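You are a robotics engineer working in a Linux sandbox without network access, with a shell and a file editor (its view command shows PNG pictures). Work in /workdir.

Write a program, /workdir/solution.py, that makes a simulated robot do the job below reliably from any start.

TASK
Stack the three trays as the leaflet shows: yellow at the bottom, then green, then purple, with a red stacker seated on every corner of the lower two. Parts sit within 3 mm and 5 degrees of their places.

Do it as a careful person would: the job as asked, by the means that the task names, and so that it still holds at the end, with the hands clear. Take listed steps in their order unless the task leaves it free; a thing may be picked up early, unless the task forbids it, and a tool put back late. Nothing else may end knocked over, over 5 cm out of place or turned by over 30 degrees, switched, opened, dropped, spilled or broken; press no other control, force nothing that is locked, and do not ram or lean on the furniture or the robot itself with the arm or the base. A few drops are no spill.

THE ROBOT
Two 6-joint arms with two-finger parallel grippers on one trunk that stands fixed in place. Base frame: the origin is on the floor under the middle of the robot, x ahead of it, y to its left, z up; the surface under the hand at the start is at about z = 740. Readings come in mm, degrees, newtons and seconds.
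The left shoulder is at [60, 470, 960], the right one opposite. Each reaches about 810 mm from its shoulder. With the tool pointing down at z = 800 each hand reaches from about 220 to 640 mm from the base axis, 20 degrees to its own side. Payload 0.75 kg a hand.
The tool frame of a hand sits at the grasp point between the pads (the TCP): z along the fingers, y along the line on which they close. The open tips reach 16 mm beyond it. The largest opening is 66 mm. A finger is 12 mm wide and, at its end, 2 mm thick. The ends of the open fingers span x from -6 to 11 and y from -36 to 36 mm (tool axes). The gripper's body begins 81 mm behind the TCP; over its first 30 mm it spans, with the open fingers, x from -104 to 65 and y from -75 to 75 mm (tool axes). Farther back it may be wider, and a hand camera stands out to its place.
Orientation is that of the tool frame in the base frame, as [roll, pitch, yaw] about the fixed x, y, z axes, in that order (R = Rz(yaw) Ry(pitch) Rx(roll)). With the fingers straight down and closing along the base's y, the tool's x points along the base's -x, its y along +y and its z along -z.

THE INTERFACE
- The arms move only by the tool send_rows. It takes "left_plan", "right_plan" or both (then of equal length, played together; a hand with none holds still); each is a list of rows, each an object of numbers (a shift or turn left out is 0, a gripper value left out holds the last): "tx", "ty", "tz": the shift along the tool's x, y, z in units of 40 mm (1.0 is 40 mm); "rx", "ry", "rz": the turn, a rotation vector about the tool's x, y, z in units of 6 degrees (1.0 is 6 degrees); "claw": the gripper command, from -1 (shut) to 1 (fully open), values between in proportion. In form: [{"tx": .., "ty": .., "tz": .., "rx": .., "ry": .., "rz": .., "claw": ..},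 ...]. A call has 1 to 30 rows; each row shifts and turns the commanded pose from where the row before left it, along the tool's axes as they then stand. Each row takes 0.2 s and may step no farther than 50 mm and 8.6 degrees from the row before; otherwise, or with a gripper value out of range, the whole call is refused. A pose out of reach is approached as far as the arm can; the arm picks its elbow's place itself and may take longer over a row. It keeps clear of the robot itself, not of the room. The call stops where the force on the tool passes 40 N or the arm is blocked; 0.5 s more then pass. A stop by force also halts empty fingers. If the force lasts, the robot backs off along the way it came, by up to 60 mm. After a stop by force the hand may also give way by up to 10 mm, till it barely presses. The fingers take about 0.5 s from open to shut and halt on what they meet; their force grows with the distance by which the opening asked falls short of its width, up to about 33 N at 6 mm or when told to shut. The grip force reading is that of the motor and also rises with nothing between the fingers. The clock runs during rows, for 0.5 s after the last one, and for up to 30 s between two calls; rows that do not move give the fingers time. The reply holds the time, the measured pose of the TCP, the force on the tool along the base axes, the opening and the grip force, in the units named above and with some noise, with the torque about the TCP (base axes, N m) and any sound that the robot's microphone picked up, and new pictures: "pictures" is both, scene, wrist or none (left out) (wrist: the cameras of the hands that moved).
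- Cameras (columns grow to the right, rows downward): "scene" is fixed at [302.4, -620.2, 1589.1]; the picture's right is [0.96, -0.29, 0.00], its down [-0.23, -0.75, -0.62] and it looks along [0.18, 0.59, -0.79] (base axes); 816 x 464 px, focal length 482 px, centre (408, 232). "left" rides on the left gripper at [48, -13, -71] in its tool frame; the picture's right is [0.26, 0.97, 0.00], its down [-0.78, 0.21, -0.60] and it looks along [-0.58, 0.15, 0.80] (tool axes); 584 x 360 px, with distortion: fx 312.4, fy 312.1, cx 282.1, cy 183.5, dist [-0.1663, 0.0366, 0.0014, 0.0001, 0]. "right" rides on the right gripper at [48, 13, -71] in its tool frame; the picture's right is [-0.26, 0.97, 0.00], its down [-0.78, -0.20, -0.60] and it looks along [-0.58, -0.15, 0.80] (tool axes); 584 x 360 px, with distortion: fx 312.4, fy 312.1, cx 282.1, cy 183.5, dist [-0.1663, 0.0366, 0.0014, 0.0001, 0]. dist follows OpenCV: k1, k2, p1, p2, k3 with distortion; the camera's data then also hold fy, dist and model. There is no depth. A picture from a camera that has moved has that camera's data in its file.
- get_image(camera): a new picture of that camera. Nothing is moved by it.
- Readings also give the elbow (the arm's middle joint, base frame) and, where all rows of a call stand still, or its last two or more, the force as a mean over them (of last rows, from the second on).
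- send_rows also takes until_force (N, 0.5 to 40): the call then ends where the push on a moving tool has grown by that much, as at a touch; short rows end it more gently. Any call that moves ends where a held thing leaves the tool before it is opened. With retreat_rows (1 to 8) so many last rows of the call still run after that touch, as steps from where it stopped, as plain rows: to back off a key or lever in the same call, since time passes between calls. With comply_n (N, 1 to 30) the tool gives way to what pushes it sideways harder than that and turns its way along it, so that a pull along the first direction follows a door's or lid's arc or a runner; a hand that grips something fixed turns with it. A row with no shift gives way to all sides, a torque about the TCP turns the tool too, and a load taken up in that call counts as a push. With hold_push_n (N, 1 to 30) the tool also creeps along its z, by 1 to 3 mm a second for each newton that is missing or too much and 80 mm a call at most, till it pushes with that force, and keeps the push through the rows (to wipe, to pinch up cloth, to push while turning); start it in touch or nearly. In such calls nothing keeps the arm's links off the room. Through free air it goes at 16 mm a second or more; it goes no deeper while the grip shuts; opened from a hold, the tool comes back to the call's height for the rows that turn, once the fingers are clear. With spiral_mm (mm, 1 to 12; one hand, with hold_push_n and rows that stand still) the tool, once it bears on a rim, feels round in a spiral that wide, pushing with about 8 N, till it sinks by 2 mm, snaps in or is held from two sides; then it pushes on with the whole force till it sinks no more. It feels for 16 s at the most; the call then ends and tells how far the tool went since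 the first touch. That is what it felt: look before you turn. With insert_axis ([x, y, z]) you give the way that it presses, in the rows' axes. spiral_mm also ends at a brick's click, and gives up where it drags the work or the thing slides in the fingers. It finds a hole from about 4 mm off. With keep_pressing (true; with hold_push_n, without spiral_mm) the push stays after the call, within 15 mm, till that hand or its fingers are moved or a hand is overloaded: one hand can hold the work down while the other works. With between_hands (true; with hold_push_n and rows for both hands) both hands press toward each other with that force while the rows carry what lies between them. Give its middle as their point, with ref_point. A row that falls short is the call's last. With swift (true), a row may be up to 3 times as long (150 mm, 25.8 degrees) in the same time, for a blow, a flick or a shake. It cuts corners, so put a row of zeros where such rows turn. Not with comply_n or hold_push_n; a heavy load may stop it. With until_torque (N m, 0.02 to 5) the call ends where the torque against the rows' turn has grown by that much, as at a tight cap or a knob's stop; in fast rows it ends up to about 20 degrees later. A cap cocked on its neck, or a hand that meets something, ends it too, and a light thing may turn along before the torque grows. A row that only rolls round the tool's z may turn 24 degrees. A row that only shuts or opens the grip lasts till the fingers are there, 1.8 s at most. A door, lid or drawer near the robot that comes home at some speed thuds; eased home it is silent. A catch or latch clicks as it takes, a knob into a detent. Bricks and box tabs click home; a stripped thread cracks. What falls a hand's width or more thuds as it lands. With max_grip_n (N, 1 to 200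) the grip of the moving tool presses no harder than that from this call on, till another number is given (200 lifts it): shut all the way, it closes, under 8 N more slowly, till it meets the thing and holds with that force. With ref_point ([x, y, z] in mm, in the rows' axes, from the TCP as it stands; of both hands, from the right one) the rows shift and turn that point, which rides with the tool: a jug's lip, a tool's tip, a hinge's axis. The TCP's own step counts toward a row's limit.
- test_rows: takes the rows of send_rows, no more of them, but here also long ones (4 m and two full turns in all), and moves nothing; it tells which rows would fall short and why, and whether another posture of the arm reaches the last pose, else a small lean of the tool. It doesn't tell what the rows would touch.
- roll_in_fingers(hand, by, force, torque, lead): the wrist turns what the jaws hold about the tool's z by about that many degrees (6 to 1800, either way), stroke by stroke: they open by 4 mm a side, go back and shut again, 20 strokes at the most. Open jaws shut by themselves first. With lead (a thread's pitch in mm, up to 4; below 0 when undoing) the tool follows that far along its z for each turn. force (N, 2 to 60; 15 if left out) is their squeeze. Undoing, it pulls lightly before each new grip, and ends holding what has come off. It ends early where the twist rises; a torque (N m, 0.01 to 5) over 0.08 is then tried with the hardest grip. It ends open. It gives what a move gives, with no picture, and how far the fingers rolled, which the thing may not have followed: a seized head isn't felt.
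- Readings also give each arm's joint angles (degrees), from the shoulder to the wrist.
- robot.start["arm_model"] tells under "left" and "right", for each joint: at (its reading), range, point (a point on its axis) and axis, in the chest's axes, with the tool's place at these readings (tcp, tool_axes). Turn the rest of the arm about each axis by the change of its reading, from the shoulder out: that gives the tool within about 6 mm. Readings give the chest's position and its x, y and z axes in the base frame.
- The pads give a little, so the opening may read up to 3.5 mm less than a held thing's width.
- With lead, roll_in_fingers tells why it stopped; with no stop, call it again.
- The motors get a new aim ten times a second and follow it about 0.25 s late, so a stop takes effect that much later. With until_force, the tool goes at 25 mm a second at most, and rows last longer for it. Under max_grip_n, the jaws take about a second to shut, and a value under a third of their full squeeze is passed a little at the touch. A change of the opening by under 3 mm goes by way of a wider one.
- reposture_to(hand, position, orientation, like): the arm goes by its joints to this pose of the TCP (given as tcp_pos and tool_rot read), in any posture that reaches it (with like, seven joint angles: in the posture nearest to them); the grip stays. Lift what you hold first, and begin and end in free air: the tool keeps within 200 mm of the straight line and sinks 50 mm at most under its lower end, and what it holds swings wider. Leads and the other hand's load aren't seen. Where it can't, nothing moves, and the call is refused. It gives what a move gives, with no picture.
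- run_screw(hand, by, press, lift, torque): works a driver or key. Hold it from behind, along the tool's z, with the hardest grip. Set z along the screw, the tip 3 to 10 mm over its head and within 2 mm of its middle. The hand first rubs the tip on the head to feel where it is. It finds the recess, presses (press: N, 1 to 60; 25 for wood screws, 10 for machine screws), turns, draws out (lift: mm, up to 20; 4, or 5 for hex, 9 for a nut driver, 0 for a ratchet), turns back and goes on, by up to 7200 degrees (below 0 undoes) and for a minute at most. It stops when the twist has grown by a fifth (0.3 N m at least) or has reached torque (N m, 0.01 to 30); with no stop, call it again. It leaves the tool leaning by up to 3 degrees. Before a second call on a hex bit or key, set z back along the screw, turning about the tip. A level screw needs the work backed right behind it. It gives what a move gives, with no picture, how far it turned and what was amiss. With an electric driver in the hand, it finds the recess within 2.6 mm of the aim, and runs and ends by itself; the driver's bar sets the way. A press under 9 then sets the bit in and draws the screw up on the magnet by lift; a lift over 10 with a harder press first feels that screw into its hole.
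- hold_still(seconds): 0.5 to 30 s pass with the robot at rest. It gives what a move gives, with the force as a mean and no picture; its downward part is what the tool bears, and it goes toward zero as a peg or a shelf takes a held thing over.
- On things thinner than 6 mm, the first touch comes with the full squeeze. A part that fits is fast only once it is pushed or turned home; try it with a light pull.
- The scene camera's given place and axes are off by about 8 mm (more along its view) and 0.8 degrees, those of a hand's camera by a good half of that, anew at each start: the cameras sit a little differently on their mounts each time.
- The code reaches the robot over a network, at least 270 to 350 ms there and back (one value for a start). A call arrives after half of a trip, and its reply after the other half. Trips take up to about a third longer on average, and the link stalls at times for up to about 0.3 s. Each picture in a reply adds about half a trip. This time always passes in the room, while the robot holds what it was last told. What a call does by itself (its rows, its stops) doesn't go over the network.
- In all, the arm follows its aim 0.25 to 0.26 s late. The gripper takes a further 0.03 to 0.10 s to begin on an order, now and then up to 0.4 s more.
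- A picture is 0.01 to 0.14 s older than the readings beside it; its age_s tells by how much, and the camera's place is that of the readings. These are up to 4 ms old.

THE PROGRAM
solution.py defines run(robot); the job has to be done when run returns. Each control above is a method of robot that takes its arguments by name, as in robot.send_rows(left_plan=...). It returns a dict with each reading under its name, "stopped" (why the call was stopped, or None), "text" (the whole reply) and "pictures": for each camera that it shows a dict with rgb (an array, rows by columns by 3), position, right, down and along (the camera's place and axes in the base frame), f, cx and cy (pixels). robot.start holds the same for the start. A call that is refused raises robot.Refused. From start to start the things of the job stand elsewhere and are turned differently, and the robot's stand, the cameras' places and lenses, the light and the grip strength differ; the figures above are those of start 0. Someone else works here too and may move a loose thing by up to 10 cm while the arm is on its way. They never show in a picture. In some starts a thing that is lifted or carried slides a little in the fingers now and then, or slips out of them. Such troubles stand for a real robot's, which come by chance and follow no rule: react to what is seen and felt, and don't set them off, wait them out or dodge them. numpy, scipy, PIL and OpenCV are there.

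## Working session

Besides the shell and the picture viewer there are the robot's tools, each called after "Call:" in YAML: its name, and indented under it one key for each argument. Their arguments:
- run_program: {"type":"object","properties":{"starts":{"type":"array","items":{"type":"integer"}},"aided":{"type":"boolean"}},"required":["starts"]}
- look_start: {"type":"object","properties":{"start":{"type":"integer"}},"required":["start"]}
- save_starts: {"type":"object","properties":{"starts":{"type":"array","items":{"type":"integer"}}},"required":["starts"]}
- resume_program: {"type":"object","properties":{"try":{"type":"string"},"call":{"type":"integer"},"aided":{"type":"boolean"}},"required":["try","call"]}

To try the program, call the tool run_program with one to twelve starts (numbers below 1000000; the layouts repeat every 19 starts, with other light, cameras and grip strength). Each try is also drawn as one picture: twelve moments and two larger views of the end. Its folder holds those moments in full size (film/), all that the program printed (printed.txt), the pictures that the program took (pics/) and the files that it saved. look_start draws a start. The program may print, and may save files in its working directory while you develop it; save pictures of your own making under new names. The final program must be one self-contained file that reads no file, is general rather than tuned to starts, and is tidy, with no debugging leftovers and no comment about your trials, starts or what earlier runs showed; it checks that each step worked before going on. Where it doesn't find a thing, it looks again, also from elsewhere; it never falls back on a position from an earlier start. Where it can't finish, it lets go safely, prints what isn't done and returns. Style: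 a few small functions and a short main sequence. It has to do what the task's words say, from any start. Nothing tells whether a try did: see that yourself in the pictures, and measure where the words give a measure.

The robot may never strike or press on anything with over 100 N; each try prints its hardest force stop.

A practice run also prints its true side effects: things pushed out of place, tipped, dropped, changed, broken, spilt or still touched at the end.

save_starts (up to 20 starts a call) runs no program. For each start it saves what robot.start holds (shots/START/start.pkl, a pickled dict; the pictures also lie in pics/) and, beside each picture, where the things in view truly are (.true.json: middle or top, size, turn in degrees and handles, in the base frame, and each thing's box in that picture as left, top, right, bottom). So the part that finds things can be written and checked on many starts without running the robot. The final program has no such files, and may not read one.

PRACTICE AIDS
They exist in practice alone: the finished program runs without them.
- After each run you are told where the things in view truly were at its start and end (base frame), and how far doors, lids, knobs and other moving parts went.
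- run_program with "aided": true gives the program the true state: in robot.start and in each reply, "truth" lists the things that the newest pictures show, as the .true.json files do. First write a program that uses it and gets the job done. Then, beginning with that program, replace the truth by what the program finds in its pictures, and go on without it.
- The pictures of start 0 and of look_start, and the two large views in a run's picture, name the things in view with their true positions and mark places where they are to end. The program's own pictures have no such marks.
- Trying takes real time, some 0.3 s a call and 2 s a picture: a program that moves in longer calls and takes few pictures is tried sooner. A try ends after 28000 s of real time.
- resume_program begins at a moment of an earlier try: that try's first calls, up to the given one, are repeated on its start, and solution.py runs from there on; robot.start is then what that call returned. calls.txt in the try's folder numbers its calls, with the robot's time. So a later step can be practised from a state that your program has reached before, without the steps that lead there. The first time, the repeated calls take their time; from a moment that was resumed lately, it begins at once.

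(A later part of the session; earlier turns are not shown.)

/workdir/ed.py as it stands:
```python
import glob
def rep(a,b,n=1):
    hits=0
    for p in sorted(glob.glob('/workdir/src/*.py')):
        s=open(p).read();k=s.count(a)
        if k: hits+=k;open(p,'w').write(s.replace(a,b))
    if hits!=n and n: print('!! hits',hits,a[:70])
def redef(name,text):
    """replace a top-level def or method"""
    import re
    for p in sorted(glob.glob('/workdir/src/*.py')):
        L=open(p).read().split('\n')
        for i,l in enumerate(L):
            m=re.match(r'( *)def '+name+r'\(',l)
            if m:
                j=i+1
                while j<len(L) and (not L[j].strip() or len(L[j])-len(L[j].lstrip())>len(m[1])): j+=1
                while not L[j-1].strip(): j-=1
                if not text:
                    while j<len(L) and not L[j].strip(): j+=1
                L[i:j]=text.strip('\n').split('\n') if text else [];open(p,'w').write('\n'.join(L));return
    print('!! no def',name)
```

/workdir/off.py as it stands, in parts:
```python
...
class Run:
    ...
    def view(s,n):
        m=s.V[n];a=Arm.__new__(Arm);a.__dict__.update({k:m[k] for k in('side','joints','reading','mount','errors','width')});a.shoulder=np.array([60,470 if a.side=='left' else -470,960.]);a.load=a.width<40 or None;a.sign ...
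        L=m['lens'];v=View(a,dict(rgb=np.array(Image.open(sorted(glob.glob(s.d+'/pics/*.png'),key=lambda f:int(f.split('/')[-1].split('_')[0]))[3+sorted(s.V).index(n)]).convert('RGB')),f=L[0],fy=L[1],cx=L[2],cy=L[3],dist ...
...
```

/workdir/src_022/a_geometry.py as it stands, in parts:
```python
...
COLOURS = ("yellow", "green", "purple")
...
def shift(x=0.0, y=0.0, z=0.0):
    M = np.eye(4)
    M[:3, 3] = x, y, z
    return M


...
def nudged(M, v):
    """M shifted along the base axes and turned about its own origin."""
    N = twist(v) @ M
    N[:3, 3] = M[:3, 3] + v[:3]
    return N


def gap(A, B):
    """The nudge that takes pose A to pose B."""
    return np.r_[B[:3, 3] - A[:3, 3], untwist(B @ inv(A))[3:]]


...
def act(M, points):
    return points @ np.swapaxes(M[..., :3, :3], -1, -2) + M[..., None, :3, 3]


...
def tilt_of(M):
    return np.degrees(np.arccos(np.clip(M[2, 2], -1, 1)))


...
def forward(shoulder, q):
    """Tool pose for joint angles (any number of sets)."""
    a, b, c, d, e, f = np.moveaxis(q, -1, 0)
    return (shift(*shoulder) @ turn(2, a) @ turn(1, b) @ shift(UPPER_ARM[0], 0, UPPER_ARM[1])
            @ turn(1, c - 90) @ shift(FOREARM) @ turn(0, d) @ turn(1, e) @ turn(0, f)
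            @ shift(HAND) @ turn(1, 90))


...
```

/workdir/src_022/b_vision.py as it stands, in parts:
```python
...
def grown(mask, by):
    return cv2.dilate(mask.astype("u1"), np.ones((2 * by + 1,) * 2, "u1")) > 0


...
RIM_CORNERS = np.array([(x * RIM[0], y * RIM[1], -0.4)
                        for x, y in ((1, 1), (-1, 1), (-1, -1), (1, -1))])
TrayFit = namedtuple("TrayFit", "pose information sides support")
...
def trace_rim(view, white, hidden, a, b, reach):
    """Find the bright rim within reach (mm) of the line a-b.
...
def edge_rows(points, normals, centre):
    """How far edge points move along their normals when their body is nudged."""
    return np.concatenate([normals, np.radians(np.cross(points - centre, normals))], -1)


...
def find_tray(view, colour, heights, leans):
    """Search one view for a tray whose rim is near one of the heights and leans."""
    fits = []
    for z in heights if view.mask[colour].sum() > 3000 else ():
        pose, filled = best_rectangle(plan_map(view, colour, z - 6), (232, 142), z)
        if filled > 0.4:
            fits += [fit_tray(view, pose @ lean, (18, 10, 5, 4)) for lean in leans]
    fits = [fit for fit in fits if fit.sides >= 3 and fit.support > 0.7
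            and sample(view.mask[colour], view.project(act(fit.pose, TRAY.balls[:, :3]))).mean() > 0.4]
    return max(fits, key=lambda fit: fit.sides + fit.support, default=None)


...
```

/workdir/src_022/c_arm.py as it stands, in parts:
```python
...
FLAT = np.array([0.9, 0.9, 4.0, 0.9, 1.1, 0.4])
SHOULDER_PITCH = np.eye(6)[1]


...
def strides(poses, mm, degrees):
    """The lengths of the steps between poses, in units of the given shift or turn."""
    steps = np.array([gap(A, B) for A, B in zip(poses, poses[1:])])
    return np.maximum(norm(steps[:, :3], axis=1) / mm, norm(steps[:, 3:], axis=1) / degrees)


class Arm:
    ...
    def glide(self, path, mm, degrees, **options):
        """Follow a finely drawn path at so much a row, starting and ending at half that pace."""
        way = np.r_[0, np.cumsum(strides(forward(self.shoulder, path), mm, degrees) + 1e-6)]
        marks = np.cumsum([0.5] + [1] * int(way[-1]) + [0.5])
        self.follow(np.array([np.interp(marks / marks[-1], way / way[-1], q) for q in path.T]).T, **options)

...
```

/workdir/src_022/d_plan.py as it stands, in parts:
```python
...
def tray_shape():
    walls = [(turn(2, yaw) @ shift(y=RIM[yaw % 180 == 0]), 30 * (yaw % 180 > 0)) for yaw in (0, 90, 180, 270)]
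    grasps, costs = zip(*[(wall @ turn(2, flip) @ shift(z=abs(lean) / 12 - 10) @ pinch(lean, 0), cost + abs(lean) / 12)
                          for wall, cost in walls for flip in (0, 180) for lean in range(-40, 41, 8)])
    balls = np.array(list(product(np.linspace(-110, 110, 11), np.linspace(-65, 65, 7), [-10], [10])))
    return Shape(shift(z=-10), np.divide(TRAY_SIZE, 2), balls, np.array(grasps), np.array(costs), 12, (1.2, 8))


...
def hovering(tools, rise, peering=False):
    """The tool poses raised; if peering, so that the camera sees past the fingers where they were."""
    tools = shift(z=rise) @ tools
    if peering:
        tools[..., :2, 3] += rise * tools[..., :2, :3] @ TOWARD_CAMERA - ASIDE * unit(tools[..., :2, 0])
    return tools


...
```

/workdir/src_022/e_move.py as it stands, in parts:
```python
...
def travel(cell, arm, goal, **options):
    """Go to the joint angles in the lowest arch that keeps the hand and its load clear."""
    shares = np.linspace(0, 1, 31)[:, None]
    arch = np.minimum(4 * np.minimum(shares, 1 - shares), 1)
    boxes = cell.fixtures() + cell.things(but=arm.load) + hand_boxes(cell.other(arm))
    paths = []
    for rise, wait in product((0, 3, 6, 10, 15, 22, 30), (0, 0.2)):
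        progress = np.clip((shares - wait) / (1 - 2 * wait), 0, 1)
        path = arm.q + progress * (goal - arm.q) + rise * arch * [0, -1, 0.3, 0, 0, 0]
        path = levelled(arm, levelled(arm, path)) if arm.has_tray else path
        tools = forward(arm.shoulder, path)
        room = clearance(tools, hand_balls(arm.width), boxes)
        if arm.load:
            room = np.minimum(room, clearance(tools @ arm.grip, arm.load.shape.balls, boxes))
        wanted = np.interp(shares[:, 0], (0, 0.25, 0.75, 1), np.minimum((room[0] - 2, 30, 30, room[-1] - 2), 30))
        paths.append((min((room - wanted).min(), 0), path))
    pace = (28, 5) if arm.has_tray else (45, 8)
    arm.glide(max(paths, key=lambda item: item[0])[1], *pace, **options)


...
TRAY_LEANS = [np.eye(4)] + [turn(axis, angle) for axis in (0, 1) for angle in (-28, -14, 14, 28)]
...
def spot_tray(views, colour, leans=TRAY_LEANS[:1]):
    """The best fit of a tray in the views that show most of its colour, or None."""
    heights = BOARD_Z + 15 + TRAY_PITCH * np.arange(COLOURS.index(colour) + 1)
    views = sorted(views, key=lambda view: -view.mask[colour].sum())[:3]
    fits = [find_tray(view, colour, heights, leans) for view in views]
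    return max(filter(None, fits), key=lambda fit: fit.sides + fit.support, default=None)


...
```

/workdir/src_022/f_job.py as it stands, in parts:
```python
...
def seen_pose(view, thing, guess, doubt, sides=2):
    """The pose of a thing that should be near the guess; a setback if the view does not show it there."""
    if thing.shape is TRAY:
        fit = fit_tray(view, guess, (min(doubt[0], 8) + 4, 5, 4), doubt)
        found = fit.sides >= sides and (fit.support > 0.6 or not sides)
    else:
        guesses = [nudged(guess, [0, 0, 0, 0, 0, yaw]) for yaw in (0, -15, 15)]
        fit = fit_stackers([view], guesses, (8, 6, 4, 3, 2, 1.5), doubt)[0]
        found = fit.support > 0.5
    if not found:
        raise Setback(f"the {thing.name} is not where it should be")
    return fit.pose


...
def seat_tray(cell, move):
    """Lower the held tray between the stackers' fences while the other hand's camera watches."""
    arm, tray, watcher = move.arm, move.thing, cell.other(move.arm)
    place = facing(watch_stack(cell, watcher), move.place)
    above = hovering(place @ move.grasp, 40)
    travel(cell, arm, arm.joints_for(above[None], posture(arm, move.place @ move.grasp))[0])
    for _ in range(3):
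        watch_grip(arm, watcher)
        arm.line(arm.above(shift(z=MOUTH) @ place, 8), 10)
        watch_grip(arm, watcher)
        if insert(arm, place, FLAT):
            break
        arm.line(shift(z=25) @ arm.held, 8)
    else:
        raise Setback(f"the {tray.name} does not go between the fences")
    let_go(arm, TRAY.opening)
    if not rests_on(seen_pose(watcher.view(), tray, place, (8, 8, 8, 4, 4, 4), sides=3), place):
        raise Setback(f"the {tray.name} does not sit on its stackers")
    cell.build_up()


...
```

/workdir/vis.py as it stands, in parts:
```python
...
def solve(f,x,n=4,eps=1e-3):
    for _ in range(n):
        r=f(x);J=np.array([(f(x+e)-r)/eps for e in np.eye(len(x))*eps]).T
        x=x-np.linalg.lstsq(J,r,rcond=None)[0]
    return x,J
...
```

```bash
cd /workdir && cat t19.py; echo ------; cat t16.py; echo ------; cat dev.py; echo -----; cat off.py; cat sb.sh tr.sh; cat t17.py
```

```text
exec(open('/workdir/off.py').read())
R=Run('022_start35');r=[r for r in R.R if r[0]=='find' and 500<r[1]<525][0];vs=[R.view(n) for n in r[2]];ims=[]
for v in sorted(vs,key=lambda v:-v.mask['green'].sum())[:3]:
    f=spot_tray([v],'green');print(v.n,f and (f.pose[:3,3],tilt_of(f.pose),f[2:]));ims.append(draw(v,[('tray',f and f.pose)]))
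for n in (319,702,928): ims.append(draw(R.view(n),[(s[2],s[5] if s[5] is not None else s[3]) for s in R.seen if s[1]==n]))
sheet(ims,3)
------
# watch_grip regression
exec(open('/workdir/off.py').read())
FIST=np.array([(x, k*y, z) for x in (-35, 40) for k in (-1,1) for y, z in ((6, 16), (45, -70))])
for d in sorted(sum((glob.glob('runs/'+a) for a in sys.argv[1:]),[])):
    R=Run(d[5:]);e0=0
    for s in R.seen:
        if 'tray' not in s[2]: continue
        nm=dict(yellow='egg',green='pea',purple='berry')[s[2].split()[0]];t=[t for t in R.reply[s[1]]['truth'] if nm in t['name']]
        if not t: continue
        t=t[0]
        if tuple(s[4])==(8,8,4,2,2,4) and s[5] is not None: e0=(s[5]@shift(z=-10))[:3,3]-t['centre']
        if tuple(s[4])!=(8,8,8,5,5,5): continue
        v=R.view(s[1]);o=R.view(max(n for n in R.V if R.V[n]['side']!=v.arm.side and n<s[1])).arm;o.note(R.reply[s[1]])
        out=[]
        for k in(0,1,2):
            if k: v.blind|=v.outline(act(o.pose,FIST))
            f=fit_tray(v,s[3],(12,5,4),s[4] if k<2 else (3,3,3,2,2,2));out.append(f"{f.sides} {f.support:.2f} {((f.pose@shift(z=-10))[:3,3]-t['centre']-e0).round(1)} {tilt_of(f.pose)-t['tilt']:.1f}")
        print(d[12:],s[1],' | '.join(out))
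------
"""development only: tracing of the program's functions"""
import pickle,time,traceback,os,json
import numpy as np
def instrument(G):
    np.set_printoptions(precision=1,suppress=True,linewidth=200)
    S=dict(n=0,clock=0,depth=0,truth=None);out=open('trace.txt','w',buffering=1);rec=open('rec.pkl','wb')
    def say(*a): print(f"{S['n']:4d} {S['clock']:6.1f}",'  '*S['depth'],*a,file=out)
    def keep(*a): pickle.dump(a,rec);rec.flush()
    def P(M): return 'None' if M is None else f"{M[:3,3]} y{G['yaw_of'](M):.1f} t{G['tilt_of'](M):.1f}"
    def tr(M,tray):
        if M is None or not S['truth']: return ''
        c=(M@G['shift'](z=-10*tray))[:3,3];T=[t for t in S['truth'] if (t['size'][0]==240)==tray and 'board' not in t['name'] and 'mat' not in t['name']]
        if not T: return ''
        t=min(T,key=lambda t:np.linalg.norm(t['centre']-c));return f" | err {c-t['centre']} y{t['yaw']} t{t['tilt']}"
    G['say']=say
    class Robot:
        def __init__(s,r): s.r=r;s.start=r.start;s.Refused=r.Refused
        def __getattr__(s,k):
            def f(**kw):
                try: r=getattr(s.r,k)(**kw)
                except s.Refused as e: S['n']+=1;say('REFUSED',k,e);raise
                S['n']+=1;S['clock']=r.get('clock',S['clock'])
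                if r.get('pictures'): S['truth']=r.get('truth')
                if r.get('stopped'): say('STOPPED',r['stopped'])
                for l in r['text'].split('\n'):
                    if any(w in l for w in('sound','heard','thud','reach')): say('TEXT',l)
                keep('reply',S['n'],k,{a:b for a,b in r.items() if a not in('pictures','text')})
                return r
            return f
    def wrap(owner,name,before=None,after=None):
        f=owner[name] if isinstance(owner,dict) else getattr(owner,name)
        def g(*a,**k):
            if before: before(*a,**k)
            S['depth']+=bool(before)
            try: r=f(*a,**k)
            finally: S['depth']-=bool(before)
            if after: after(r,*a,**k)
            return r
        owner.__setitem__(name,g) if isinstance(owner,dict) else setattr(owner,name,g)
    gap=G['gap'];inv=np.linalg.inv
    def v(r,s,arm,p): s.n=S['n'];keep('view',s.n,dict(side=arm.side,camera=s.camera,lens=s.lens,joints=s.joints,reading=s.reading,mount=arm.mount,errors=arm.errors,width=arm.width))
    wrap(G['View'],'__init__',after=v)
    A=G['Arm']
    wrap(A,'follow',after=lambda r,s,path,**k:keep('follow',S['n'],s.side,np.array(path)[-2:],len(path),s.aim-s.joints,s.q))
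    wrap(A,'step',after=lambda r,s,goal,tol:say('step',gap(goal,s.held),'lead',s.aim-s.joints))
    wrap(A,'line',after=lambda r,s,goal,*a,**k:say('line',gap(goal,s.held),'lead',s.aim-s.joints))
    wrap(A,'stir',after=lambda r,s,m,a:say('STIR',gap(m,s.held),a))
    wrap(A,'sink',after=lambda r,s,z,**k:say('sink',gap(S['place'],s.held) if len(k['presses'])==1 else f'{s.held[2,3]-z:.1f}','lead',s.aim-s.joints))
    wrap(G,'insert',lambda a,p,*x:S.update(place=p))
    wrap(G,'sits',lambda v,seat:S.update(fit=G['StackerFit'](seat,0,0,0),q='bare'),after=lambda r,vs,seat:(say('sits',r,gap(seat,S['fit'].pose),S['q']),keep('seen',S['n'],vs.n,'seat',seat,None,S['fit'].pose)))
    wrap(A,'fingers',after=lambda r,s,o:say('fingers',o,s.width))
    wrap(G,'travel',after=lambda r,c,arm,goal,**k:say('travel',arm.side,np.round(goal).astype(int),gap(G['forward'](arm.shoulder,goal),arm.pose)))
    wrap(G,'calibrate',after=lambda r,arms,s:say('calibrate',r,*[a.errors for a in arms]))
    wrap(G,'find_stackers',after=lambda r,vs:(keep('find',S['n'],[x.n for x in vs]),[say('found',P(f.pose),f'sup {f.support:.2f} lead {f.lead:.0f}') for f in r]))
    wrap(G,'fit_tray',after=lambda r,*a,**k:S.update(q=f'sides {r.sides} sup {r.support:.2f}'))
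    wrap(G,'fit_stackers',after=lambda r,*a,**k:S.update(fit=r[0],q=f'sup {r[0].support:.2f} sc {r[0].score:.0f}',all=S.get('all',[])[-3:]+[f'{r[0].support:.2f}/{r[0].score:.0f}']))
    seen=G['seen_pose'];grip=G['check_grip']
    def sp(view,thing,guess,doubt,**k):
        r=None
        try: r=seen(view,thing,guess,doubt,**k);return r
        finally: keep('seen',S['n'],view.n,thing.name,guess,doubt,r);say('seen',thing.name,P(r),'' if r is None else gap(guess,r),S['q'],tr(r,'tray' in thing.name))
    def cg(arm,view):
        g=arm.grip;r=None;S['all']=[]
        try: grip(arm,view);r=arm.held
        finally: keep('seen',S['n'],view.n,'grip',arm.pose@g,g,r);say('grip',P(r),gap(g,arm.grip),S['all'],tr(r,False))
    G['seen_pose']=sp;G['check_grip']=cg
    wrap(G,'survey',lambda c:say('SURVEY'),lambda r,c:[say('mat',P(c.mat),c.seated)]+[say(' ',t.name,P(t.pose)) for t in[*c.trays.values(),*c.loose]])
    wrap(G,'pick',lambda c,m:say('PICK',m.arm.side,m.thing.name,P(m.thing.pose),'tool',P(m.thing.pose@m.grasp),'to',P(m.place),m.final))
    for n in('seat_stacker','seat_tray','set_down','recover','clear_tray','clear_stacker'):
        if n in G: wrap(G,n,lambda *a,n=n:say(n.upper()),lambda *a,n=n:say(n,'ok'))
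    def si(s,*a): Exception.__init__(s,*a);('look from' in a[0]) or say('SETBACK',*a)
    G['Setback'].__init__=si
    run=G['run']
    def main(robot):
        try: run(Robot(robot))
        except Exception as e: say(traceback.format_exc());print('EXC',repr(e))
        say('END');print('t',S['clock'],'calls',S['n'])
    G['run']=main
def records(d):
    f=open(d+'/rec.pkl','rb');R=[]
    while True:
        try: R.append(pickle.load(f))
        except Exception: return R
-----
# offline helpers: exec(open('off.py').read())
import glob,sys,time,pickle,dev
from PIL import Image
exec(''.join(open(f).read() for f in sorted(glob.glob('/workdir/src/*.py'))))
np.set_printoptions(precision=2,suppress=True,linewidth=200)
class Run:
    def __init__(s,d):
        s.d=glob.glob(f'/workdir/runs/{d}')[0];s.R=dev.records(s.d);s.V={r[1]:r[2] for r in s.R if r[0]=='view'};s.seen=[r[1:] for r in s.R if r[0]=='seen'];s.reply={r[1]:r[3] for r in s.R if r[0]=='reply'}
    def view(s,n):
        m=s.V[n];a=Arm.__new__(Arm);a.__dict__.update({k:m[k] for k in('side','joints','reading','mount','errors','width')});a.shoulder=np.array([60,470 if a.side=='left' else -470,960.]);a.load=a.width<40 or None;a.sign=k=1 if a.side=='left' else -1;a.mirror=np.array([-k,1,1,-k,1,-k]);a.grip=np.eye(4)
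        L=m['lens'];v=View(a,dict(rgb=np.array(Image.open(sorted(glob.glob(s.d+'/pics/*.png'),key=lambda f:int(f.split('/')[-1].split('_')[0]))[3+sorted(s.V).index(n)]).convert('RGB')),f=L[0],fy=L[1],cx=L[2],cy=L[3],dist=L[4:]));v.n=n;return v
def draw(v,items,k=1.0,gain=1.3):
    im=cv2.resize(np.clip(v.rgb*float(gain),0,255).astype('u1'),None,fx=k,fy=k,interpolation=cv2.INTER_CUBIC)
    def dot(u,c): cv2.circle(im,tuple(np.clip(np.rint((u+.5)*k-.5),-9999,9999).astype(int).tolist()),1,c,-1)
    for name,P in items:
        if P is None: continue
        if 'tray' in name:
            C=act(P,RIM_CORNERS)
            for i in range(4):
                for u in v.project(np.linspace(C[i-1],C[i],30)): dot(u,(0,0,255))
        else:
            sh,sd=edge_kinds(v,P[None])
            for u,a,b in zip(v.project(act(P,EDGE_POINTS)),sh[0],sd[0]):
                if a: dot(u,(0,255,255) if b else (255,255,0))
    cv2.putText(im,str(v.n),(4,14),0,.5,(255,255,255),2);cv2.putText(im,str(v.n),(4,14),0,.5,(0,0,0),1);return im
def sheet(ims,cols,f='/workdir/v/a.png'):
    ims=list(ims)+[np.zeros_like(ims[0])]*(-len(ims)%cols);Image.fromarray(np.vstack([np.hstack(ims[i:i+cols]) for i in range(0,len(ims),cols)])).save(f)
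#!/bin/bash
# sb.sh run [before] [after]: context of each setback
grep -B${2:-5} -A${3:-1} "SETBACK" /workdir/runs/$1/trace.txt | sed 's/  */ /g;s/\[ /[/g;s/ \]/]/g;s/ lead \[.*//' | cut -c1-190
#!/bin/bash
# tr.sh run from to [grep -v pattern]
awk -v a=$2 -v b=$3 '$1+0>=a && $1+0<=b' /workdir/runs/$1/trace.txt | grep -Ev "${4:-zzzz}" | sed 's/  */ /g;s/\[ /[/g;s/ \]/]/g' | cut -d' ' -f2,4- | cut -c1-200
# true offsets in the stack over time
import dev,glob,sys,numpy as np
np.set_printoptions(precision=1,suppress=True)
A=[]
for d in sorted(sum((glob.glob('runs/'+a) for a in sys.argv[1:]),[])):
    R=[(r[1],r[3]['truth']) for r in dev.records(d) if r[0]=='reply' and r[3].get('truth')]
    ok=[int(l.split()[0]) for l in open(d+'/trace.txt') if 'seat_tray ok' in l]
    if len(ok)<2: continue
    def at(n,nm): return next(np.array(t['centre'][:2]) for k,T in R[::-1] if k<=n for t in T if nm in t['name'])
    A.append(np.r_[at(ok[0],'pea')-at(ok[0],'egg'),at(ok[1]-14,'pea')-at(ok[1]-14,'egg'),at(ok[1],'pea')-at(ok[1],'egg'),at(ok[1],'berry')-at(ok[1],'egg')]);print(d,A[-1])
print(np.mean(A,0),np.std(A,0))
```

```bash
cd /workdir; ls runs | tail -30; nproc; free -g
```

```text
018_start8
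019_start1
019_start3
019_start8
020_start1
020_start14
020_start16
020_start2
020_start5
020_start8
021_start19
021_start22
021_start23
021_start25
021_start26
021_start28
021_start34
021_start36
022_start20
022_start21
022_start24
022_start27
022_start29
022_start30
022_start31
022_start32
022_start35
022_start37
023_start30
023_start35
2
               total        used        free      shared  buff/cache   available
Mem:               3           0           3           0           0           3
Swap:              0           0           0
```

```bash
cd /workdir && python3 - <<'X'
from ed import *
rep('''        way = np.r_[0, np.cumsum(strides(forward(self.shoulder, path), mm, degrees) + 1e-6)]
''','''        pace = np.minimum((mm, degrees), TRAY_PACE) if self.has_tray else (mm, degrees)
        way = np.r_[0, np.cumsum(strides(forward(self.shoulder, path), *pace) + 1e-6)]
''')
rep('''SHOULDER_PITCH = np.eye(6)[1]
''','''TRAY_PACE = (8, 2)                                    # a row; a tray that swings pries the fingers open
SHOULDER_PITCH = np.eye(6)[1]
''')
rep('''    pace = (28, 5) if arm.has_tray else (45, 8)
    arm.glide(max(paths, key=lambda item: item[0])[1], *pace, **options)
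''','''    arm.glide(max(paths, key=lambda item: item[0])[1], 45, 8, **options)
''')
rep('cost + abs(lean) / 12)','cost + abs(lean) / 6)')
rep('hovering(place @ move.grasp, 40)','hovering(place @ move.grasp, 50)')
X
python3 t19.py; ./sb.sh 022_start35 3 0 | head -120
```

```text
489 None
487 (array([502.68,  11.38, 821.45]), np.float64(2.8390598947700654), (4, np.float64(0.9734848484848485)))
509 (array([508.26,   7.44, 812.06]), np.float64(0.4969948671955896), (3, np.float64(1.0)))
 218 421.2 sits True [-0.2 0.8 0. 0. 0. -0.5] sup 0.78 sc 13
 218 421.2 sits True [-0.9 -0.4 0. 0.2 0. 0.] sup 0.79 sc 19
 219 424.8 STOPPED stopped in row 12 (left hand): the held thing left the tool; the commanded pose is now the measured one
 220 425.9 SETBACK stopped in row 12 (left hand): the held thing left the tool; the commanded pose is now the measured one
--
 316 610.7 PICK left green tray [626.7 274.3 784.1] y179.0 t6.9 tool [621.2 200.3 782.9] y176.0 t154.3 to [510.3 7.3 808.8] y90.5 t0.0 True
 317 614.4 travel right [25 5 100 0 75 44] [-0. -0.6 2.5 0.2 0.1 -0.5]
 318 617.3 travel left [-33 46 64 23 54 -42] [-0.3 -0.1 -1.5 -0.1 -0. -0.]
 319 618.4 SETBACK the green tray is not where it should be
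--
 478 926.9 seen green tray [508.6 8.1 809.9] y90.8 t0.2 [-0.2 -0.3 0.1 -0. -0.1 -0.1] sides 2 sup 0.99 | err [-1.3 -1.9 0.9] y-89.0 t0
 478 926.9 sits True [-0.7 -0.3 0.7 -0.2 0. 0.2] sup 0.79 sc 58
 478 926.9 seat_stacker ok
 478 926.9 SETBACK a stacker is missing
--
 524 1014.1 travel right [25 5 100 0 75 57] [0.6 0. 2.4 0.2 -0.2 0.1]
 525 1019.2 travel left [-48 51 42 -8 84 42] [-0.4 0.7 -0.3 0.2 -0.1 0.1]
 526 1020.5 seen green tray [507.4 18.2 818.4] y90.6 t4.4 [4.7 6.9 -3.1 0.1 1.5 0.] sides 3 sup 0.81 | err [-3.3 8.2 9.4] y-89.0 t0
 526 1020.5 SETBACK the green tray has shifted
--
 533 1031.7 line [-0.5 -0.1 -0.3 -0. -0.2 0.1]
 533 1031.7 SET_DOWN
 534 1033.4 STOPPED stopped in row 4 (left hand): the held thing left the tool; the commanded pose is now the measured one
 535 1034.6 SETBACK stopped in row 4 (left hand): the held thing left the tool; the commanded pose is now the measured one
--
 588 1130.3 sink 3.6
 589 1131.6 fingers 0 2.8
 590 1133.5 line [-0.9 1.3 -5.9 0.4 0.4 0.4]
 590 1133.5 SETBACK the green tray is not held fast
--
 700 1350.4 sits True [-0.7 0.3 0. 0. -0. 0.1] sup 0.77 sc 9
 700 1350.4 sits True [-1.2 -1.5 0. 0.2 -0.1 -0.6] sup 0.69 sc 13
 701 1354.5 travel left [-49 54 42 -5 78 41] [-1.8 -0.5 -2.6 -0.1 0.3 -0.2]
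 702 1355.5 SETBACK the green tray is not where it should be
--
 707 1362.0 line [0. 0.9 -1.9 0.3 0.2 0.1]
 707 1362.0 SET_DOWN
 708 1363.7 STOPPED stopped in row 4 (left hand): the held thing left the tool; the commanded pose is now the measured one
 709 1364.9 SETBACK stopped in row 4 (left hand): the held thing left the tool; the commanded pose is now the measured one
--
 927 1782.1 line [-0.9 -1.9 -4.3 -0.3 0.4 -0.5]
 928 1783.2 grip [672.6 -150. 801.2] y-2.3 t90.2 [-1.1 1.8 0.5 0. -0.1 0.4] ['0.53/-11', '0.54/-11', '0.50/-11'] | err [-4.4 -4. 2.2] y161.0 t90
 928 1783.2 SET_DOWN
 928 1783.2 SETBACK a pose is out of the right arm's reach
--
 933 1789.8 line [-1.6 0.4 -2.1 0.2 0.1 0.1]
 933 1789.8 SET_DOWN
 934 1791.7 travel right [24 53 75 -64 -11 56] [0.7 0.7 0.8 0.3 -0.3 0.1]
 935 1792.8 SETBACK the stacker does not show in the fingers
--
 982 1879.7 line [-0.9 0.6 -0.4 -0.2 0.2 -0.3]
 983 1881.0 fingers 0 33.4
 984 1882.7 line [-1.6 -0.5 -3.8 -0.3 0.4 -0.1]
 985 1883.8 SETBACK the stacker does not show in the fingers
--
 990 1890.2 SET_DOWN
 991 1891.8 travel right [20 61 49 41 41 -64] [-1.1 0.3 0.4 0. -0.3 0.2]
 992 1892.9 grip [682.3 -137.9 795.9] y140.9 t89.8 [-11.8 1.4 9.3 16. -0.2 19.8] ['0.21/-82', '0.29/-72', '0.66/29'] | err [-4.7 -3.9 2.9] y97.0 t90
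 992 1892.9 SETBACK a pose is out of the right arm's reach
--
1096 2099.6 sink 3.2
1097 2101.2 fingers 0 2.8
1098 2102.9 line [1.2 -0.8 2.3 -0.1 -0.4 -0.2]
1098 2102.9 SETBACK the purple tray is not held fast
1098 2102.9 RECOVER
1099 2104.0 STOPPED stopped in row 1 (left hand): the held thing left the tool; the commanded pose is now the measured one
1100 2105.1 SETBACK stopped in row 1 (left hand): the held thing left the tool; the commanded pose is now the measured one
--
1164 2226.6 STIR [1.1 -0.5 7.1 0.2 0.3 0.1] 2.5
1165 2228.1 sink [0.9 -0.3 7. 0.2 0.3 0.2]
1166 2230.2 line [1.3 -0.8 0.1 0.3 0. -0.1]
1167 2231.3 SETBACK the purple tray is not where it should be
1167 2231.3 seen purple tray None sides 1 sup 0.07 
1167 2231.3 RECOVER
1172 2238.1 STOPPED stopped in row 4 (left hand): the held thing left the tool; the commanded pose is now the measured one
1173 2239.2 SETBACK stopped in row 4 (left hand): the held thing left the tool; the commanded pose is now the measured one
--
1210 2303.4 green tray [508.4 7. 808.9] y90.9 t0.6
1210 2303.4 yellow tray [510.1 6.9 764.9] y90.6 t0.7
1210 2303.4 CLEAR_TRAY
1210 2303.4 SETBACK found no way to move the purple tray
--
1248 2372.8 green tray [508.4 7. 808.9] y90.9 t0.6
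1248 2372.8 yellow tray [510.1 6.9 764.9] y90.6 t0.7
1248 2372.8 CLEAR_TRAY
1248 2372.8 SETBACK found no way to move the purple tray
--
1286 2440.8 green tray [508.4 7. 808.9] y90.9 t0.6
1286 2440.8 yellow tray [510.1 6.9 764.9] y90.6 t0.7
1286 2440.8 CLEAR_TRAY
1286 2440.8 SETBACK found no way to move the purple tray
```

View /workdir/v/a.png

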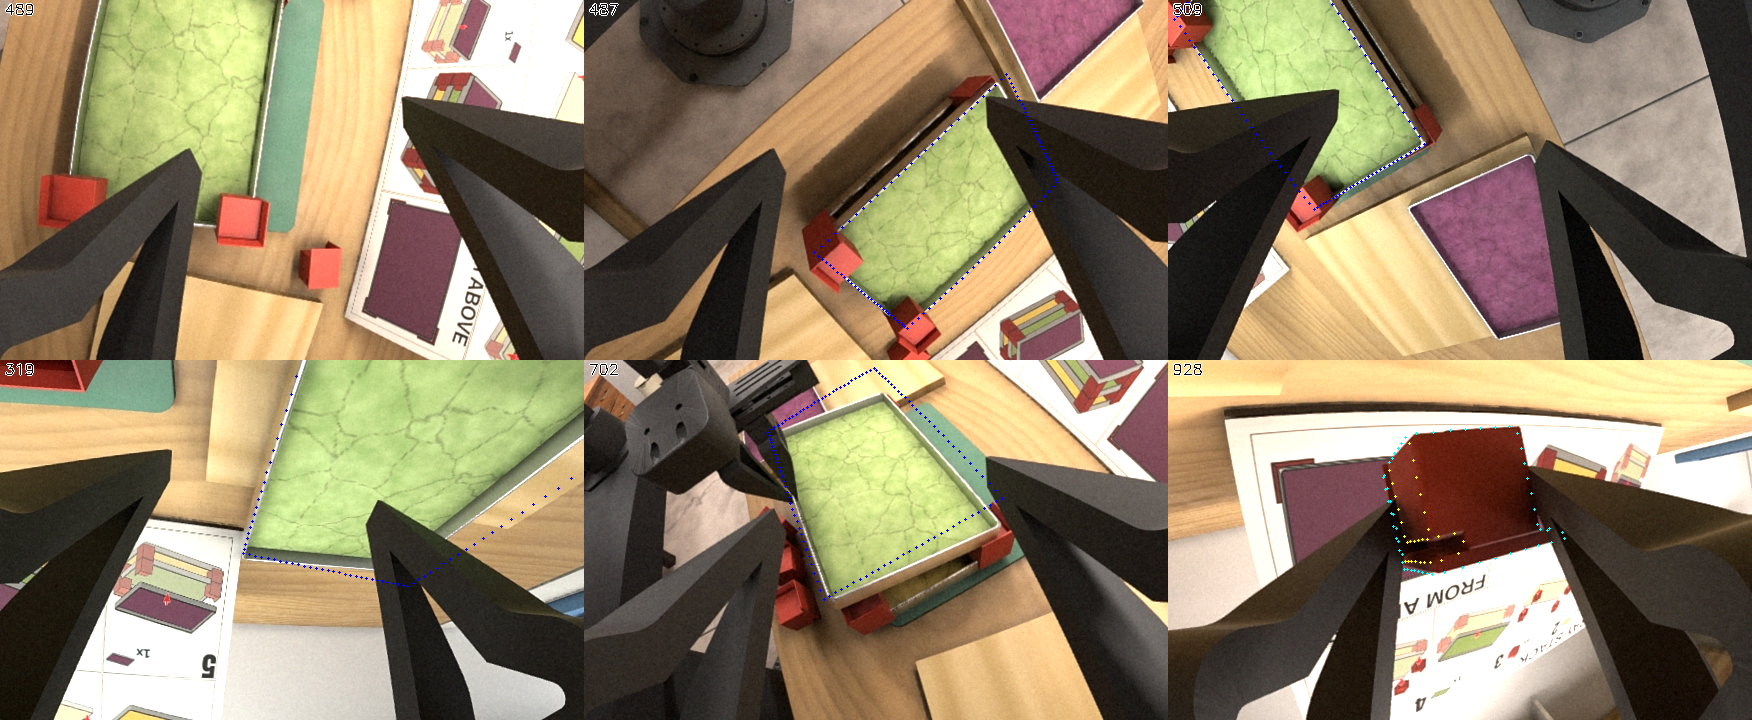

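```bash
cd /workdir && python3 - <<'X'
from ed import *
redef('fit_tray','''
def rim_images(view):
    """A view's whiteness, and where fingers or stackers hide the rim."""
    return (np.log(cv2.GaussianBlur(view.rgb.astype("f4"), (0, 0), 0.8).min(2) + 15),
            (view.blind | grown(~grown(~view.mask["red"], 3), 4)).astype("f4"))


def fit_tray(views, guess, reaches=(14, 6, 4), doubt=(10, 10, 10, 4, 4, 4)):
    """Refine a tray's pose on its rim; doubt says how far the guess may be off."""
    images = [(view, *rim_images(view)) for view in views]
    pose, prior = guess, np.diag(1 / np.square(doubt, dtype=float))
    for reach in reaches:
        corners = act(pose, RIM_CORNERS)
        found, in_view = zip(*[trace_rim(*image, corners[i - 1], corners[i], reach)
                               for image in images for i in range(4)])
        marks = np.vstack(found)
        rows, offsets = edge_rows(marks[:, :3], marks[:, 3:6], pose[:3, 3]), marks[:, 6]
        step = np.zeros(6)
        for width in (reach, reach / 2, reach / 4, reach / 8 * len(views)):
            weights = 0.6 / (1 + 1 / marks[:, 7] ** 2) / (1 + ((offsets - rows @ step) / width) ** 2)
            information = rows.T * weights @ rows
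            step = np.linalg.solve(information + prior,
                                   rows.T * weights @ offsets + prior @ gap(pose, guess))
        pose = nudged(pose, step)
    agreeing = (abs(offsets - rows @ step) < 0.9 * len(views) ** 0.5).sum()
    sides = {i % 4 for i, side in enumerate(found) if len(side) > 7}
    return TrayFit(pose, information, len(sides), agreeing / max(sum(in_view), 30))
''')
rep('fit_tray(view, pose @ lean','fit_tray([view], pose @ lean')
rep('fit_tray(view, guess, (min','fit_tray([view], guess, (min')
X
cat > t20.py <<'X'
# survey tray regression: old single-view against joint fit
exec(open('/workdir/off.py').read())
for d in sorted(sum((glob.glob('runs/'+a) for a in sys.argv[1:]),[])):
    R=Run(d[5:])
    for r in [r for r in R.R if r[0]=='find']:
        vs=[R.view(n) for n in r[2]]
        for c,nm in zip(COLOURS,('egg','pea','berry')):
            T=[t for n in r[2][::-1] for t in R.reply[n]['truth'] if nm in t['name']]
            if not T: continue
            t=T[0];t0=time.time();out=[]
            for use in ([vs[:17]]+[vs]*(len(vs)>17)):
                sh=[v for v in sorted(use,key=lambda v:-v.mask[c].sum())[:4] if v.mask[c].sum()>3000]
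                fits=list(filter(None,(spot_tray([v],c,TRAY_LEANS[:1 if v in vs[:17] else 9]) for v in sh)))
                if not fits: out.append(f'none {len(sh)}');continue
                old=max(fits,key=lambda f:f.sides+f.support)
                J=[fit_tray(sh,f.pose) for f in fits];new=max(J,key=lambda f:f.support)
                E=lambda f:f"{f.sides} {f.support:.2f} {((f.pose@shift(z=-10))[:3,3]-t['centre']).round(0)} {tilt_of(f.pose)-t['tilt']:.0f}"
                out.append(f"{len(sh)}/{len(fits)} old {E(old)} new {E(new)}")
            print(d[12:],r[1],c,t['tilt'],' || '.join(out))
X
python3 t20.py '022_*' > v/t20.txt; wc -l v/t20.txt; cat v/t20.txt | sed 's/  */ /g;s/\. / /g;s/\.\]/]/g' | cut -c1-170
```

```text
96 v/t20.txt
rt20 64 yellow 0 4/4 old 4 1.00 [-2 -6 0] 1 new 4 0.99 [-2 -5 0] 0
rt20 64 green 0 4/4 old 4 1.00 [ 2 -6 -0] 0 new 4 1.00 [ 1 -6 -1] 0
rt20 64 purple 0 4/3 old 4 1.00 [ 2 -4 -1] 0 new 4 0.90 [ 3 -4 -0] 0
rt21 64 yellow 0 4/4 old 4 1.00 [-2 -4 -0] 0 new 4 0.99 [-3 -4 0] 1
rt21 64 green 0 4/4 old 4 1.00 [-1 -3 -1] 1 new 4 1.00 [-1 -3 -0] 0
rt21 64 purple 0 4/3 old 4 1.00 [ 0 -3 -0] 0 new 4 0.98 [-0 -3 0] 0
rt24 64 yellow 0 4/4 old 4 1.00 [11 -1 1] 0 new 4 1.00 [11 -2 1] 1
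rt24 64 green 0 4/4 old 4 1.00 [12 -3 3] 0 new 4 1.00 [12 -3 3] 0
rt24 64 purple 0 4/3 old 4 1.00 [12 -2 2] 1 new 4 0.97 [12 -2 2] 1
rt27 66 yellow 0 4/4 old 3 1.00 [3 4 2] 1 new 4 1.00 [ 3 4 -0] 1 || 4/4 old 4 1.00 [ 3 4 -0] 0 new 4 1.00 [ 3 4 -0] 1
rt27 66 green 0 4/4 old 4 1.00 [-4 6 1] 1 new 4 1.00 [-4 6 1] 0 || 4/4 old 4 1.00 [-4 6 1] 1 new 4 1.00 [-4 6 1] 0
rt27 66 purple 0 4/2 old 4 1.00 [-2 2 0] 0 new 4 1.00 [-3 2 0] 1 || 4/2 old 4 1.00 [-2 2 0] 0 new 4 1.00 [-3 2 0] 1
rt27 109 yellow 0 4/4 old 4 1.00 [2 4 0] 0 new 4 0.99 [2 4 0] 1
rt27 109 green 0 4/4 old 4 1.00 [-4 6 1] 0 new 4 1.00 [-5 6 2] 0
rt27 109 purple 0 4/3 old 4 1.00 [-2 2 1] 1 new 4 1.00 [-3 1 1] 0
rt29 64 yellow 0 4/4 old 4 1.00 [ 0 -10 -0] 1 new 4 1.00 [ 0 -9 1] 1
rt29 64 green 0 4/4 old 4 1.00 [ 6 -12 0] 0 new 4 1.00 [ 7 -12 1] 0
rt29 64 purple 0 4/3 old 4 1.00 [ 6 -8 0] 0 new 4 1.00 [ 6 -8 -0] 0
rt29 173 yellow 0 4/4 old 4 1.00 [ 2 -8 0] 0 new 4 1.00 [ 2 -8 1] 0
rt29 173 green 0 4/4 old 4 1.00 [ 6 -11 1] 0 new 4 0.99 [ 6 -12 1] 0
rt29 173 purple 0 4/4 old 4 1.00 [ 5 -8 1] 0 new 4 0.99 [ 6 -8 0] 0
rt30 64 yellow 0 4/4 old 4 1.00 [ 1 2 -1] 0 new 4 1.00 [ 0 3 -1] 0
rt30 64 green 0 4/4 old 4 1.00 [ 2 2 -1] 1 new 4 0.86 [ 1 2 -1] 0
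rt30 64 purple 0 4/4 old 4 1.00 [2 3 0] 0 new 4 0.85 [2 2 1] 1
rt30 114 yellow 0 4/4 old 4 1.00 [ 0 3 -1] 0 new 4 0.99 [ 0 3 -1] 0
rt30 114 green 0 4/4 old 4 1.00 [-0 3 -1] 0 new 4 0.82 [0 2 0] 1
rt30 114 purple 0 4/3 old 4 1.00 [2 4 0] 1 new 4 0.91 [1 3 0] 0
rt30 313 yellow 0 4/2 old 4 0.92 [-0 2 -0] 1 new 4 0.83 [ 0 2 -0] 0
rt30 313 green 12 4/4 old 4 1.00 [ 0 2 -1] -0 new 4 0.96 [ 2 2 -1] -1
rt30 313 purple 0 4/3 old 4 1.00 [ 2 3 -0] 0 new 4 0.92 [2 3 1] 1
rt30 363 yellow 0 4/4 old 4 1.00 [ 3 3 -1] 0 new 4 0.93 [-0 3 1] 1
rt30 363 green 0 4/3 old 4 1.00 [ 1 2 -0] 0 new 4 0.97 [ 2 2 -1] 1
rt30 363 purple 0 4/4 old 4 1.00 [2 4 0] 0 new 4 0.92 [2 3 1] 0
rt30 426 yellow 0 4/2 old 4 1.00 [-0 2 -0] 1 new 4 0.95 [-0 2 1] 2
rt30 426 green 0 4/4 old 4 0.98 [ 1 2 -0] 0 new 4 0.86 [ 1 2 -0] 1
rt30 426 purple 0 4/4 old 4 1.00 [2 4 1] 1 new 4 0.98 [2 2 2] 0
rt31 65 yellow 0 4/4 old 4 1.00 [10 -4 -1] 0 new 4 0.99 [11 -3 -1] 0
rt31 65 green 0 4/4 old 4 1.00 [12 -3 -1] 1 new 4 1.00 [12 -2 -0] 0
rt31 65 purple 0 4/3 old 4 1.00 [12 -2 -0] 0 new 4 0.99 [12 -2 -2] 0
rt32 64 yellow 0 4/4 old 4 1.00 [-2 5 -1] 0 new 4 1.00 [-2 4 -1] 1
rt32 64 green 0 4/4 old 4 1.00 [-4 4 -2] 1 new 4 1.00 [-4 4 -1] 1
rt32 64 purple 0 4/3 old 4 1.00 [-4 4 -1] 0 new 4 1.00 [-4 3 -1] 0
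rt32 185 yellow 0 4/4 old 4 1.00 [-1 4 -1] 0 new 4 0.99 [-2 4 -1] 0
rt32 185 green 0 4/3 old 4 1.00 [-4 5 -1] 0 new 4 1.00 [-4 4 -1] 0
rt32 185 purple 0 4/4 old 4 1.00 [-4 3 -0] 1 new 4 1.00 [-4 3 -1] 1
rt35 65 yellow 0 4/4 old 4 1.00 [ 0 -2 1] 0 new 4 1.00 [-0 -2 1] 0
rt35 65 green 0 4/4 old 4 1.00 [-0 -2 1] 0 new 4 1.00 [-0 -2 0] 0
rt35 65 purple 0 4/3 old 4 1.00 [-0 -1 -0] 0 new 4 1.00 [-1 -2 -0] 0
rt35 263 yellow 0 none 4 || none 4
rt35 263 green 19 4/4 old 3 0.99 [ 0 -1 1] -0 new 4 0.99 [-0 -2 1] 0 || 4/4 old 4 1.00 [ 0 -2 1] 0 new 4 0.99 [ 0 -2 1] 0
rt35 263 purple 0 4/4 old 4 0.98 [-0 -2 -0] 0 new 4 0.89 [-0 -1 0] 0 || 4/4 old 4 0.98 [-0 -2 -0] 0 new 4 0.89 [-0 -1 0] 0
rt35 314 yellow 0 4/2 old 4 1.00 [-1 -2 -0] 1 new 4 1.00 [-0 -1 1] 1
rt35 314 green 0 4/4 old 4 0.90 [-13 -1 7] 3 new 4 0.97 [-0 -3 1] 0
rt35 314 purple 0 4/4 old 4 1.00 [-0 -2 -0] 0 new 4 1.00 [-0 -2 -0] 0
rt35 360 yellow 0 4/1 old 4 1.00 [ 0 -2 1] 0 new 4 1.00 [-0 -2 1] 0
rt35 360 green 0 4/3 old 4 1.00 [ 0 -3 0] 0 new 4 1.00 [ 0 -3 1] 0
rt35 360 purple 0 4/3 old 4 1.00 [-1 -2 -0] 0 new 4 1.00 [-0 -2 -1] 0
rt35 519 yellow 0 none 0
rt35 519 green 0 4/2 old 4 0.97 [-8 1 12] 3 new 4 1.00 [-0 -2 1] 0
rt35 519 purple 0 4/3 old 4 1.00 [ 0 -2 -0] 0 new 4 1.00 [-0 -2 -0] 0
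rt35 576 yellow 0 none 0
rt35 576 green 4 4/4 old 4 0.99 [-1 -2 -1] -1 new 4 0.96 [-1 -2 1] 0
rt35 576 purple 0 4/3 old 4 1.00 [-0 -1 -0] 0 new 4 1.00 [-0 -1 -0] 0
rt35 637 yellow 0 4/2 old 4 1.00 [-0 -1 1] 0 new 4 1.00 [-1 -1 1] 1
rt35 637 green 0 4/2 old 4 1.00 [ 0 -3 1] 0 new 4 1.00 [ 0 -3 1] 0
rt35 637 purple 0 4/4 old 4 1.00 [-0 -1 -0] 0 new 4 1.00 [-0 -1 -0] 0
rt35 746 yellow 0 none 0
rt35 746 green 4 4/4 old 4 1.00 [-0 -2 1] -0 new 4 0.99 [-1 -2 1] 0
rt35 746 purple 0 4/4 old 4 1.00 [-0 -1 1] 1 new 4 1.00 [-0 -1 -0] 0
rt35 805 yellow 0 4/2 old 4 1.00 [-1 -2 -0] 1 new 4 1.00 [-0 -2 1] 1
rt35 805 green 0 4/3 old 4 1.00 [-1 -2 1] 0 new 4 1.00 [-1 -3 1] 0
rt35 805 purple 0 4/4 old 4 1.00 [-0 -2 -0] 0 new 4 1.00 [-0 -2 0] 0
rt35 978 yellow 0 none 0
rt35 978 green 0 4/4 old 4 1.00 [-1 -1 1] 0 new 4 0.97 [-1 -1 1] 0
rt35 978 purple 0 4/4 old 4 1.00 [-0 -1 -0] 0 new 4 1.00 [-0 -2 -1] 0
rt35 1028 yellow 0 none 0
rt35 1028 green 0 4/4 old 4 1.00 [-1 -2 -0] 1 new 4 1.00 [-1 -2 1] 1
rt35 1028 purple 0 4/4 old 4 1.00 [-0 -2 -0] 0 new 4 1.00 [-0 -1 -0] 1
rt35 1139 yellow 0 none 0
rt35 1139 green 0 4/3 old 4 1.00 [-0 -2 -0] 1 new 4 0.97 [-1 -2 1] 0
rt35 1139 purple 0 4/3 old 4 1.00 [-0 -2 -1] 0 new 4 1.00 [-0 -1 -0] 0
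rt35 1210 yellow 0 none 0
rt35 1210 green 0 none 4
rt35 1210 purple 13 4/3 old 4 1.00 [-1 -2 1] -1 new 4 0.98 [-1 -2 2] 0
rt35 1248 yellow 0 none 0
rt35 1248 green 0 none 4
rt35 1248 purple 13 4/2 old 4 1.00 [-1 -2 1] -0 new 4 0.97 [-1 -2 2] -0
rt35 1286 yellow 0 none 0
rt35 1286 green 0 none 4
rt35 1286 purple 13 4/3 old 4 0.96 [-2 -2 1] -0 new 4 0.97 [-1 -2 1] 0
rt37 64 yellow 0 4/4 old 4 1.00 [-4 -3 -0] 0 new 4 1.00 [-4 -2 -0] 0
rt37 64 green 0 4/3 old 4 1.00 [-2 -3 -2] 0 new 4 0.99 [-1 -3 -1] 0
rt37 64 purple 0 4/3 old 4 1.00 [-2 -2 -2] 1 new 4 1.00 [-2 -1 -1] 0
rt37 166 yellow 0 4/4 old 4 0.96 [-5 -4 -1] 1 new 4 0.94 [-5 -3 -1] 0
rt37 166 green 0 4/4 old 4 1.00 [-2 -3 -2] 0 new 4 1.00 [-1 -3 -2] 0
rt37 166 purple 0 4/3 old 4 1.00 [-1 -1 -1] 1 new 4 0.99 [-2 -1 -1] 1
```

```bash
cd /workdir && cat > t20.py <<'X'
exec(open('/workdir/off.py').read())
A=[]
for d in sorted(sum((glob.glob('runs/'+a) for a in sys.argv[1:]),[])):
    R=Run(d[5:])
    for r in [r for r in R.R if r[0]=='find'][:6]:
        vs=[R.view(n) for n in r[2]]
        for c,nm in zip(COLOURS,('egg','pea','berry')):
            T=[t for n in r[2][::-1] for t in R.reply[n]['truth'] if nm in t['name']]
            if not T or T[0]['tilt']: continue
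            t=T[0]
            sh=[v for v in sorted(vs,key=lambda v:-v.mask[c].sum())[:4] if v.mask[c].sum()>3000]
            fits=list(filter(None,(spot_tray([v],c) for v in sh)))
            if not fits: continue
            old=max(fits,key=lambda f:f.sides+f.support)
            new=max([fit_tray(sh,f.pose) for f in fits],key=lambda f:f.support)
            n3=fit_tray(sh[:3],new.pose,(5,4),(2,2,2,1,1,1));n2=fit_tray(sh[:2],new.pose,(5,4),(2,2,2,1,1,1))
            n1=max((fit_tray([v],new.pose,(5,4),(2,2,2,1,1,1)) for v in sh),key=lambda f:np.linalg.det(f.information))
            A.append([[tilt_of(f.pose),abs(act(f.pose,RIM_CORNERS)[:,2]-9.6-t['centre'][2]).max()] for f in(old,new,n3,n2,n1)])
A=np.array(A);print(len(A));print(A.mean(0).T,np.percentile(A,90,axis=0).T,A.max(0).T,sep='\n')
X
python3 t20.py '022_*'
```

```text
63
[[0.51 0.43 0.48 0.54 0.38]
 [1.92 1.63 1.66 1.73 1.44]]
[[0.85 0.75 0.78 0.83 0.67]
 [2.67 2.71 2.87 2.52 2.57]]
[[ 3.42  1.99  3.28  3.22  1.36]
 [16.37  4.07  5.27  5.1   3.34]]
```

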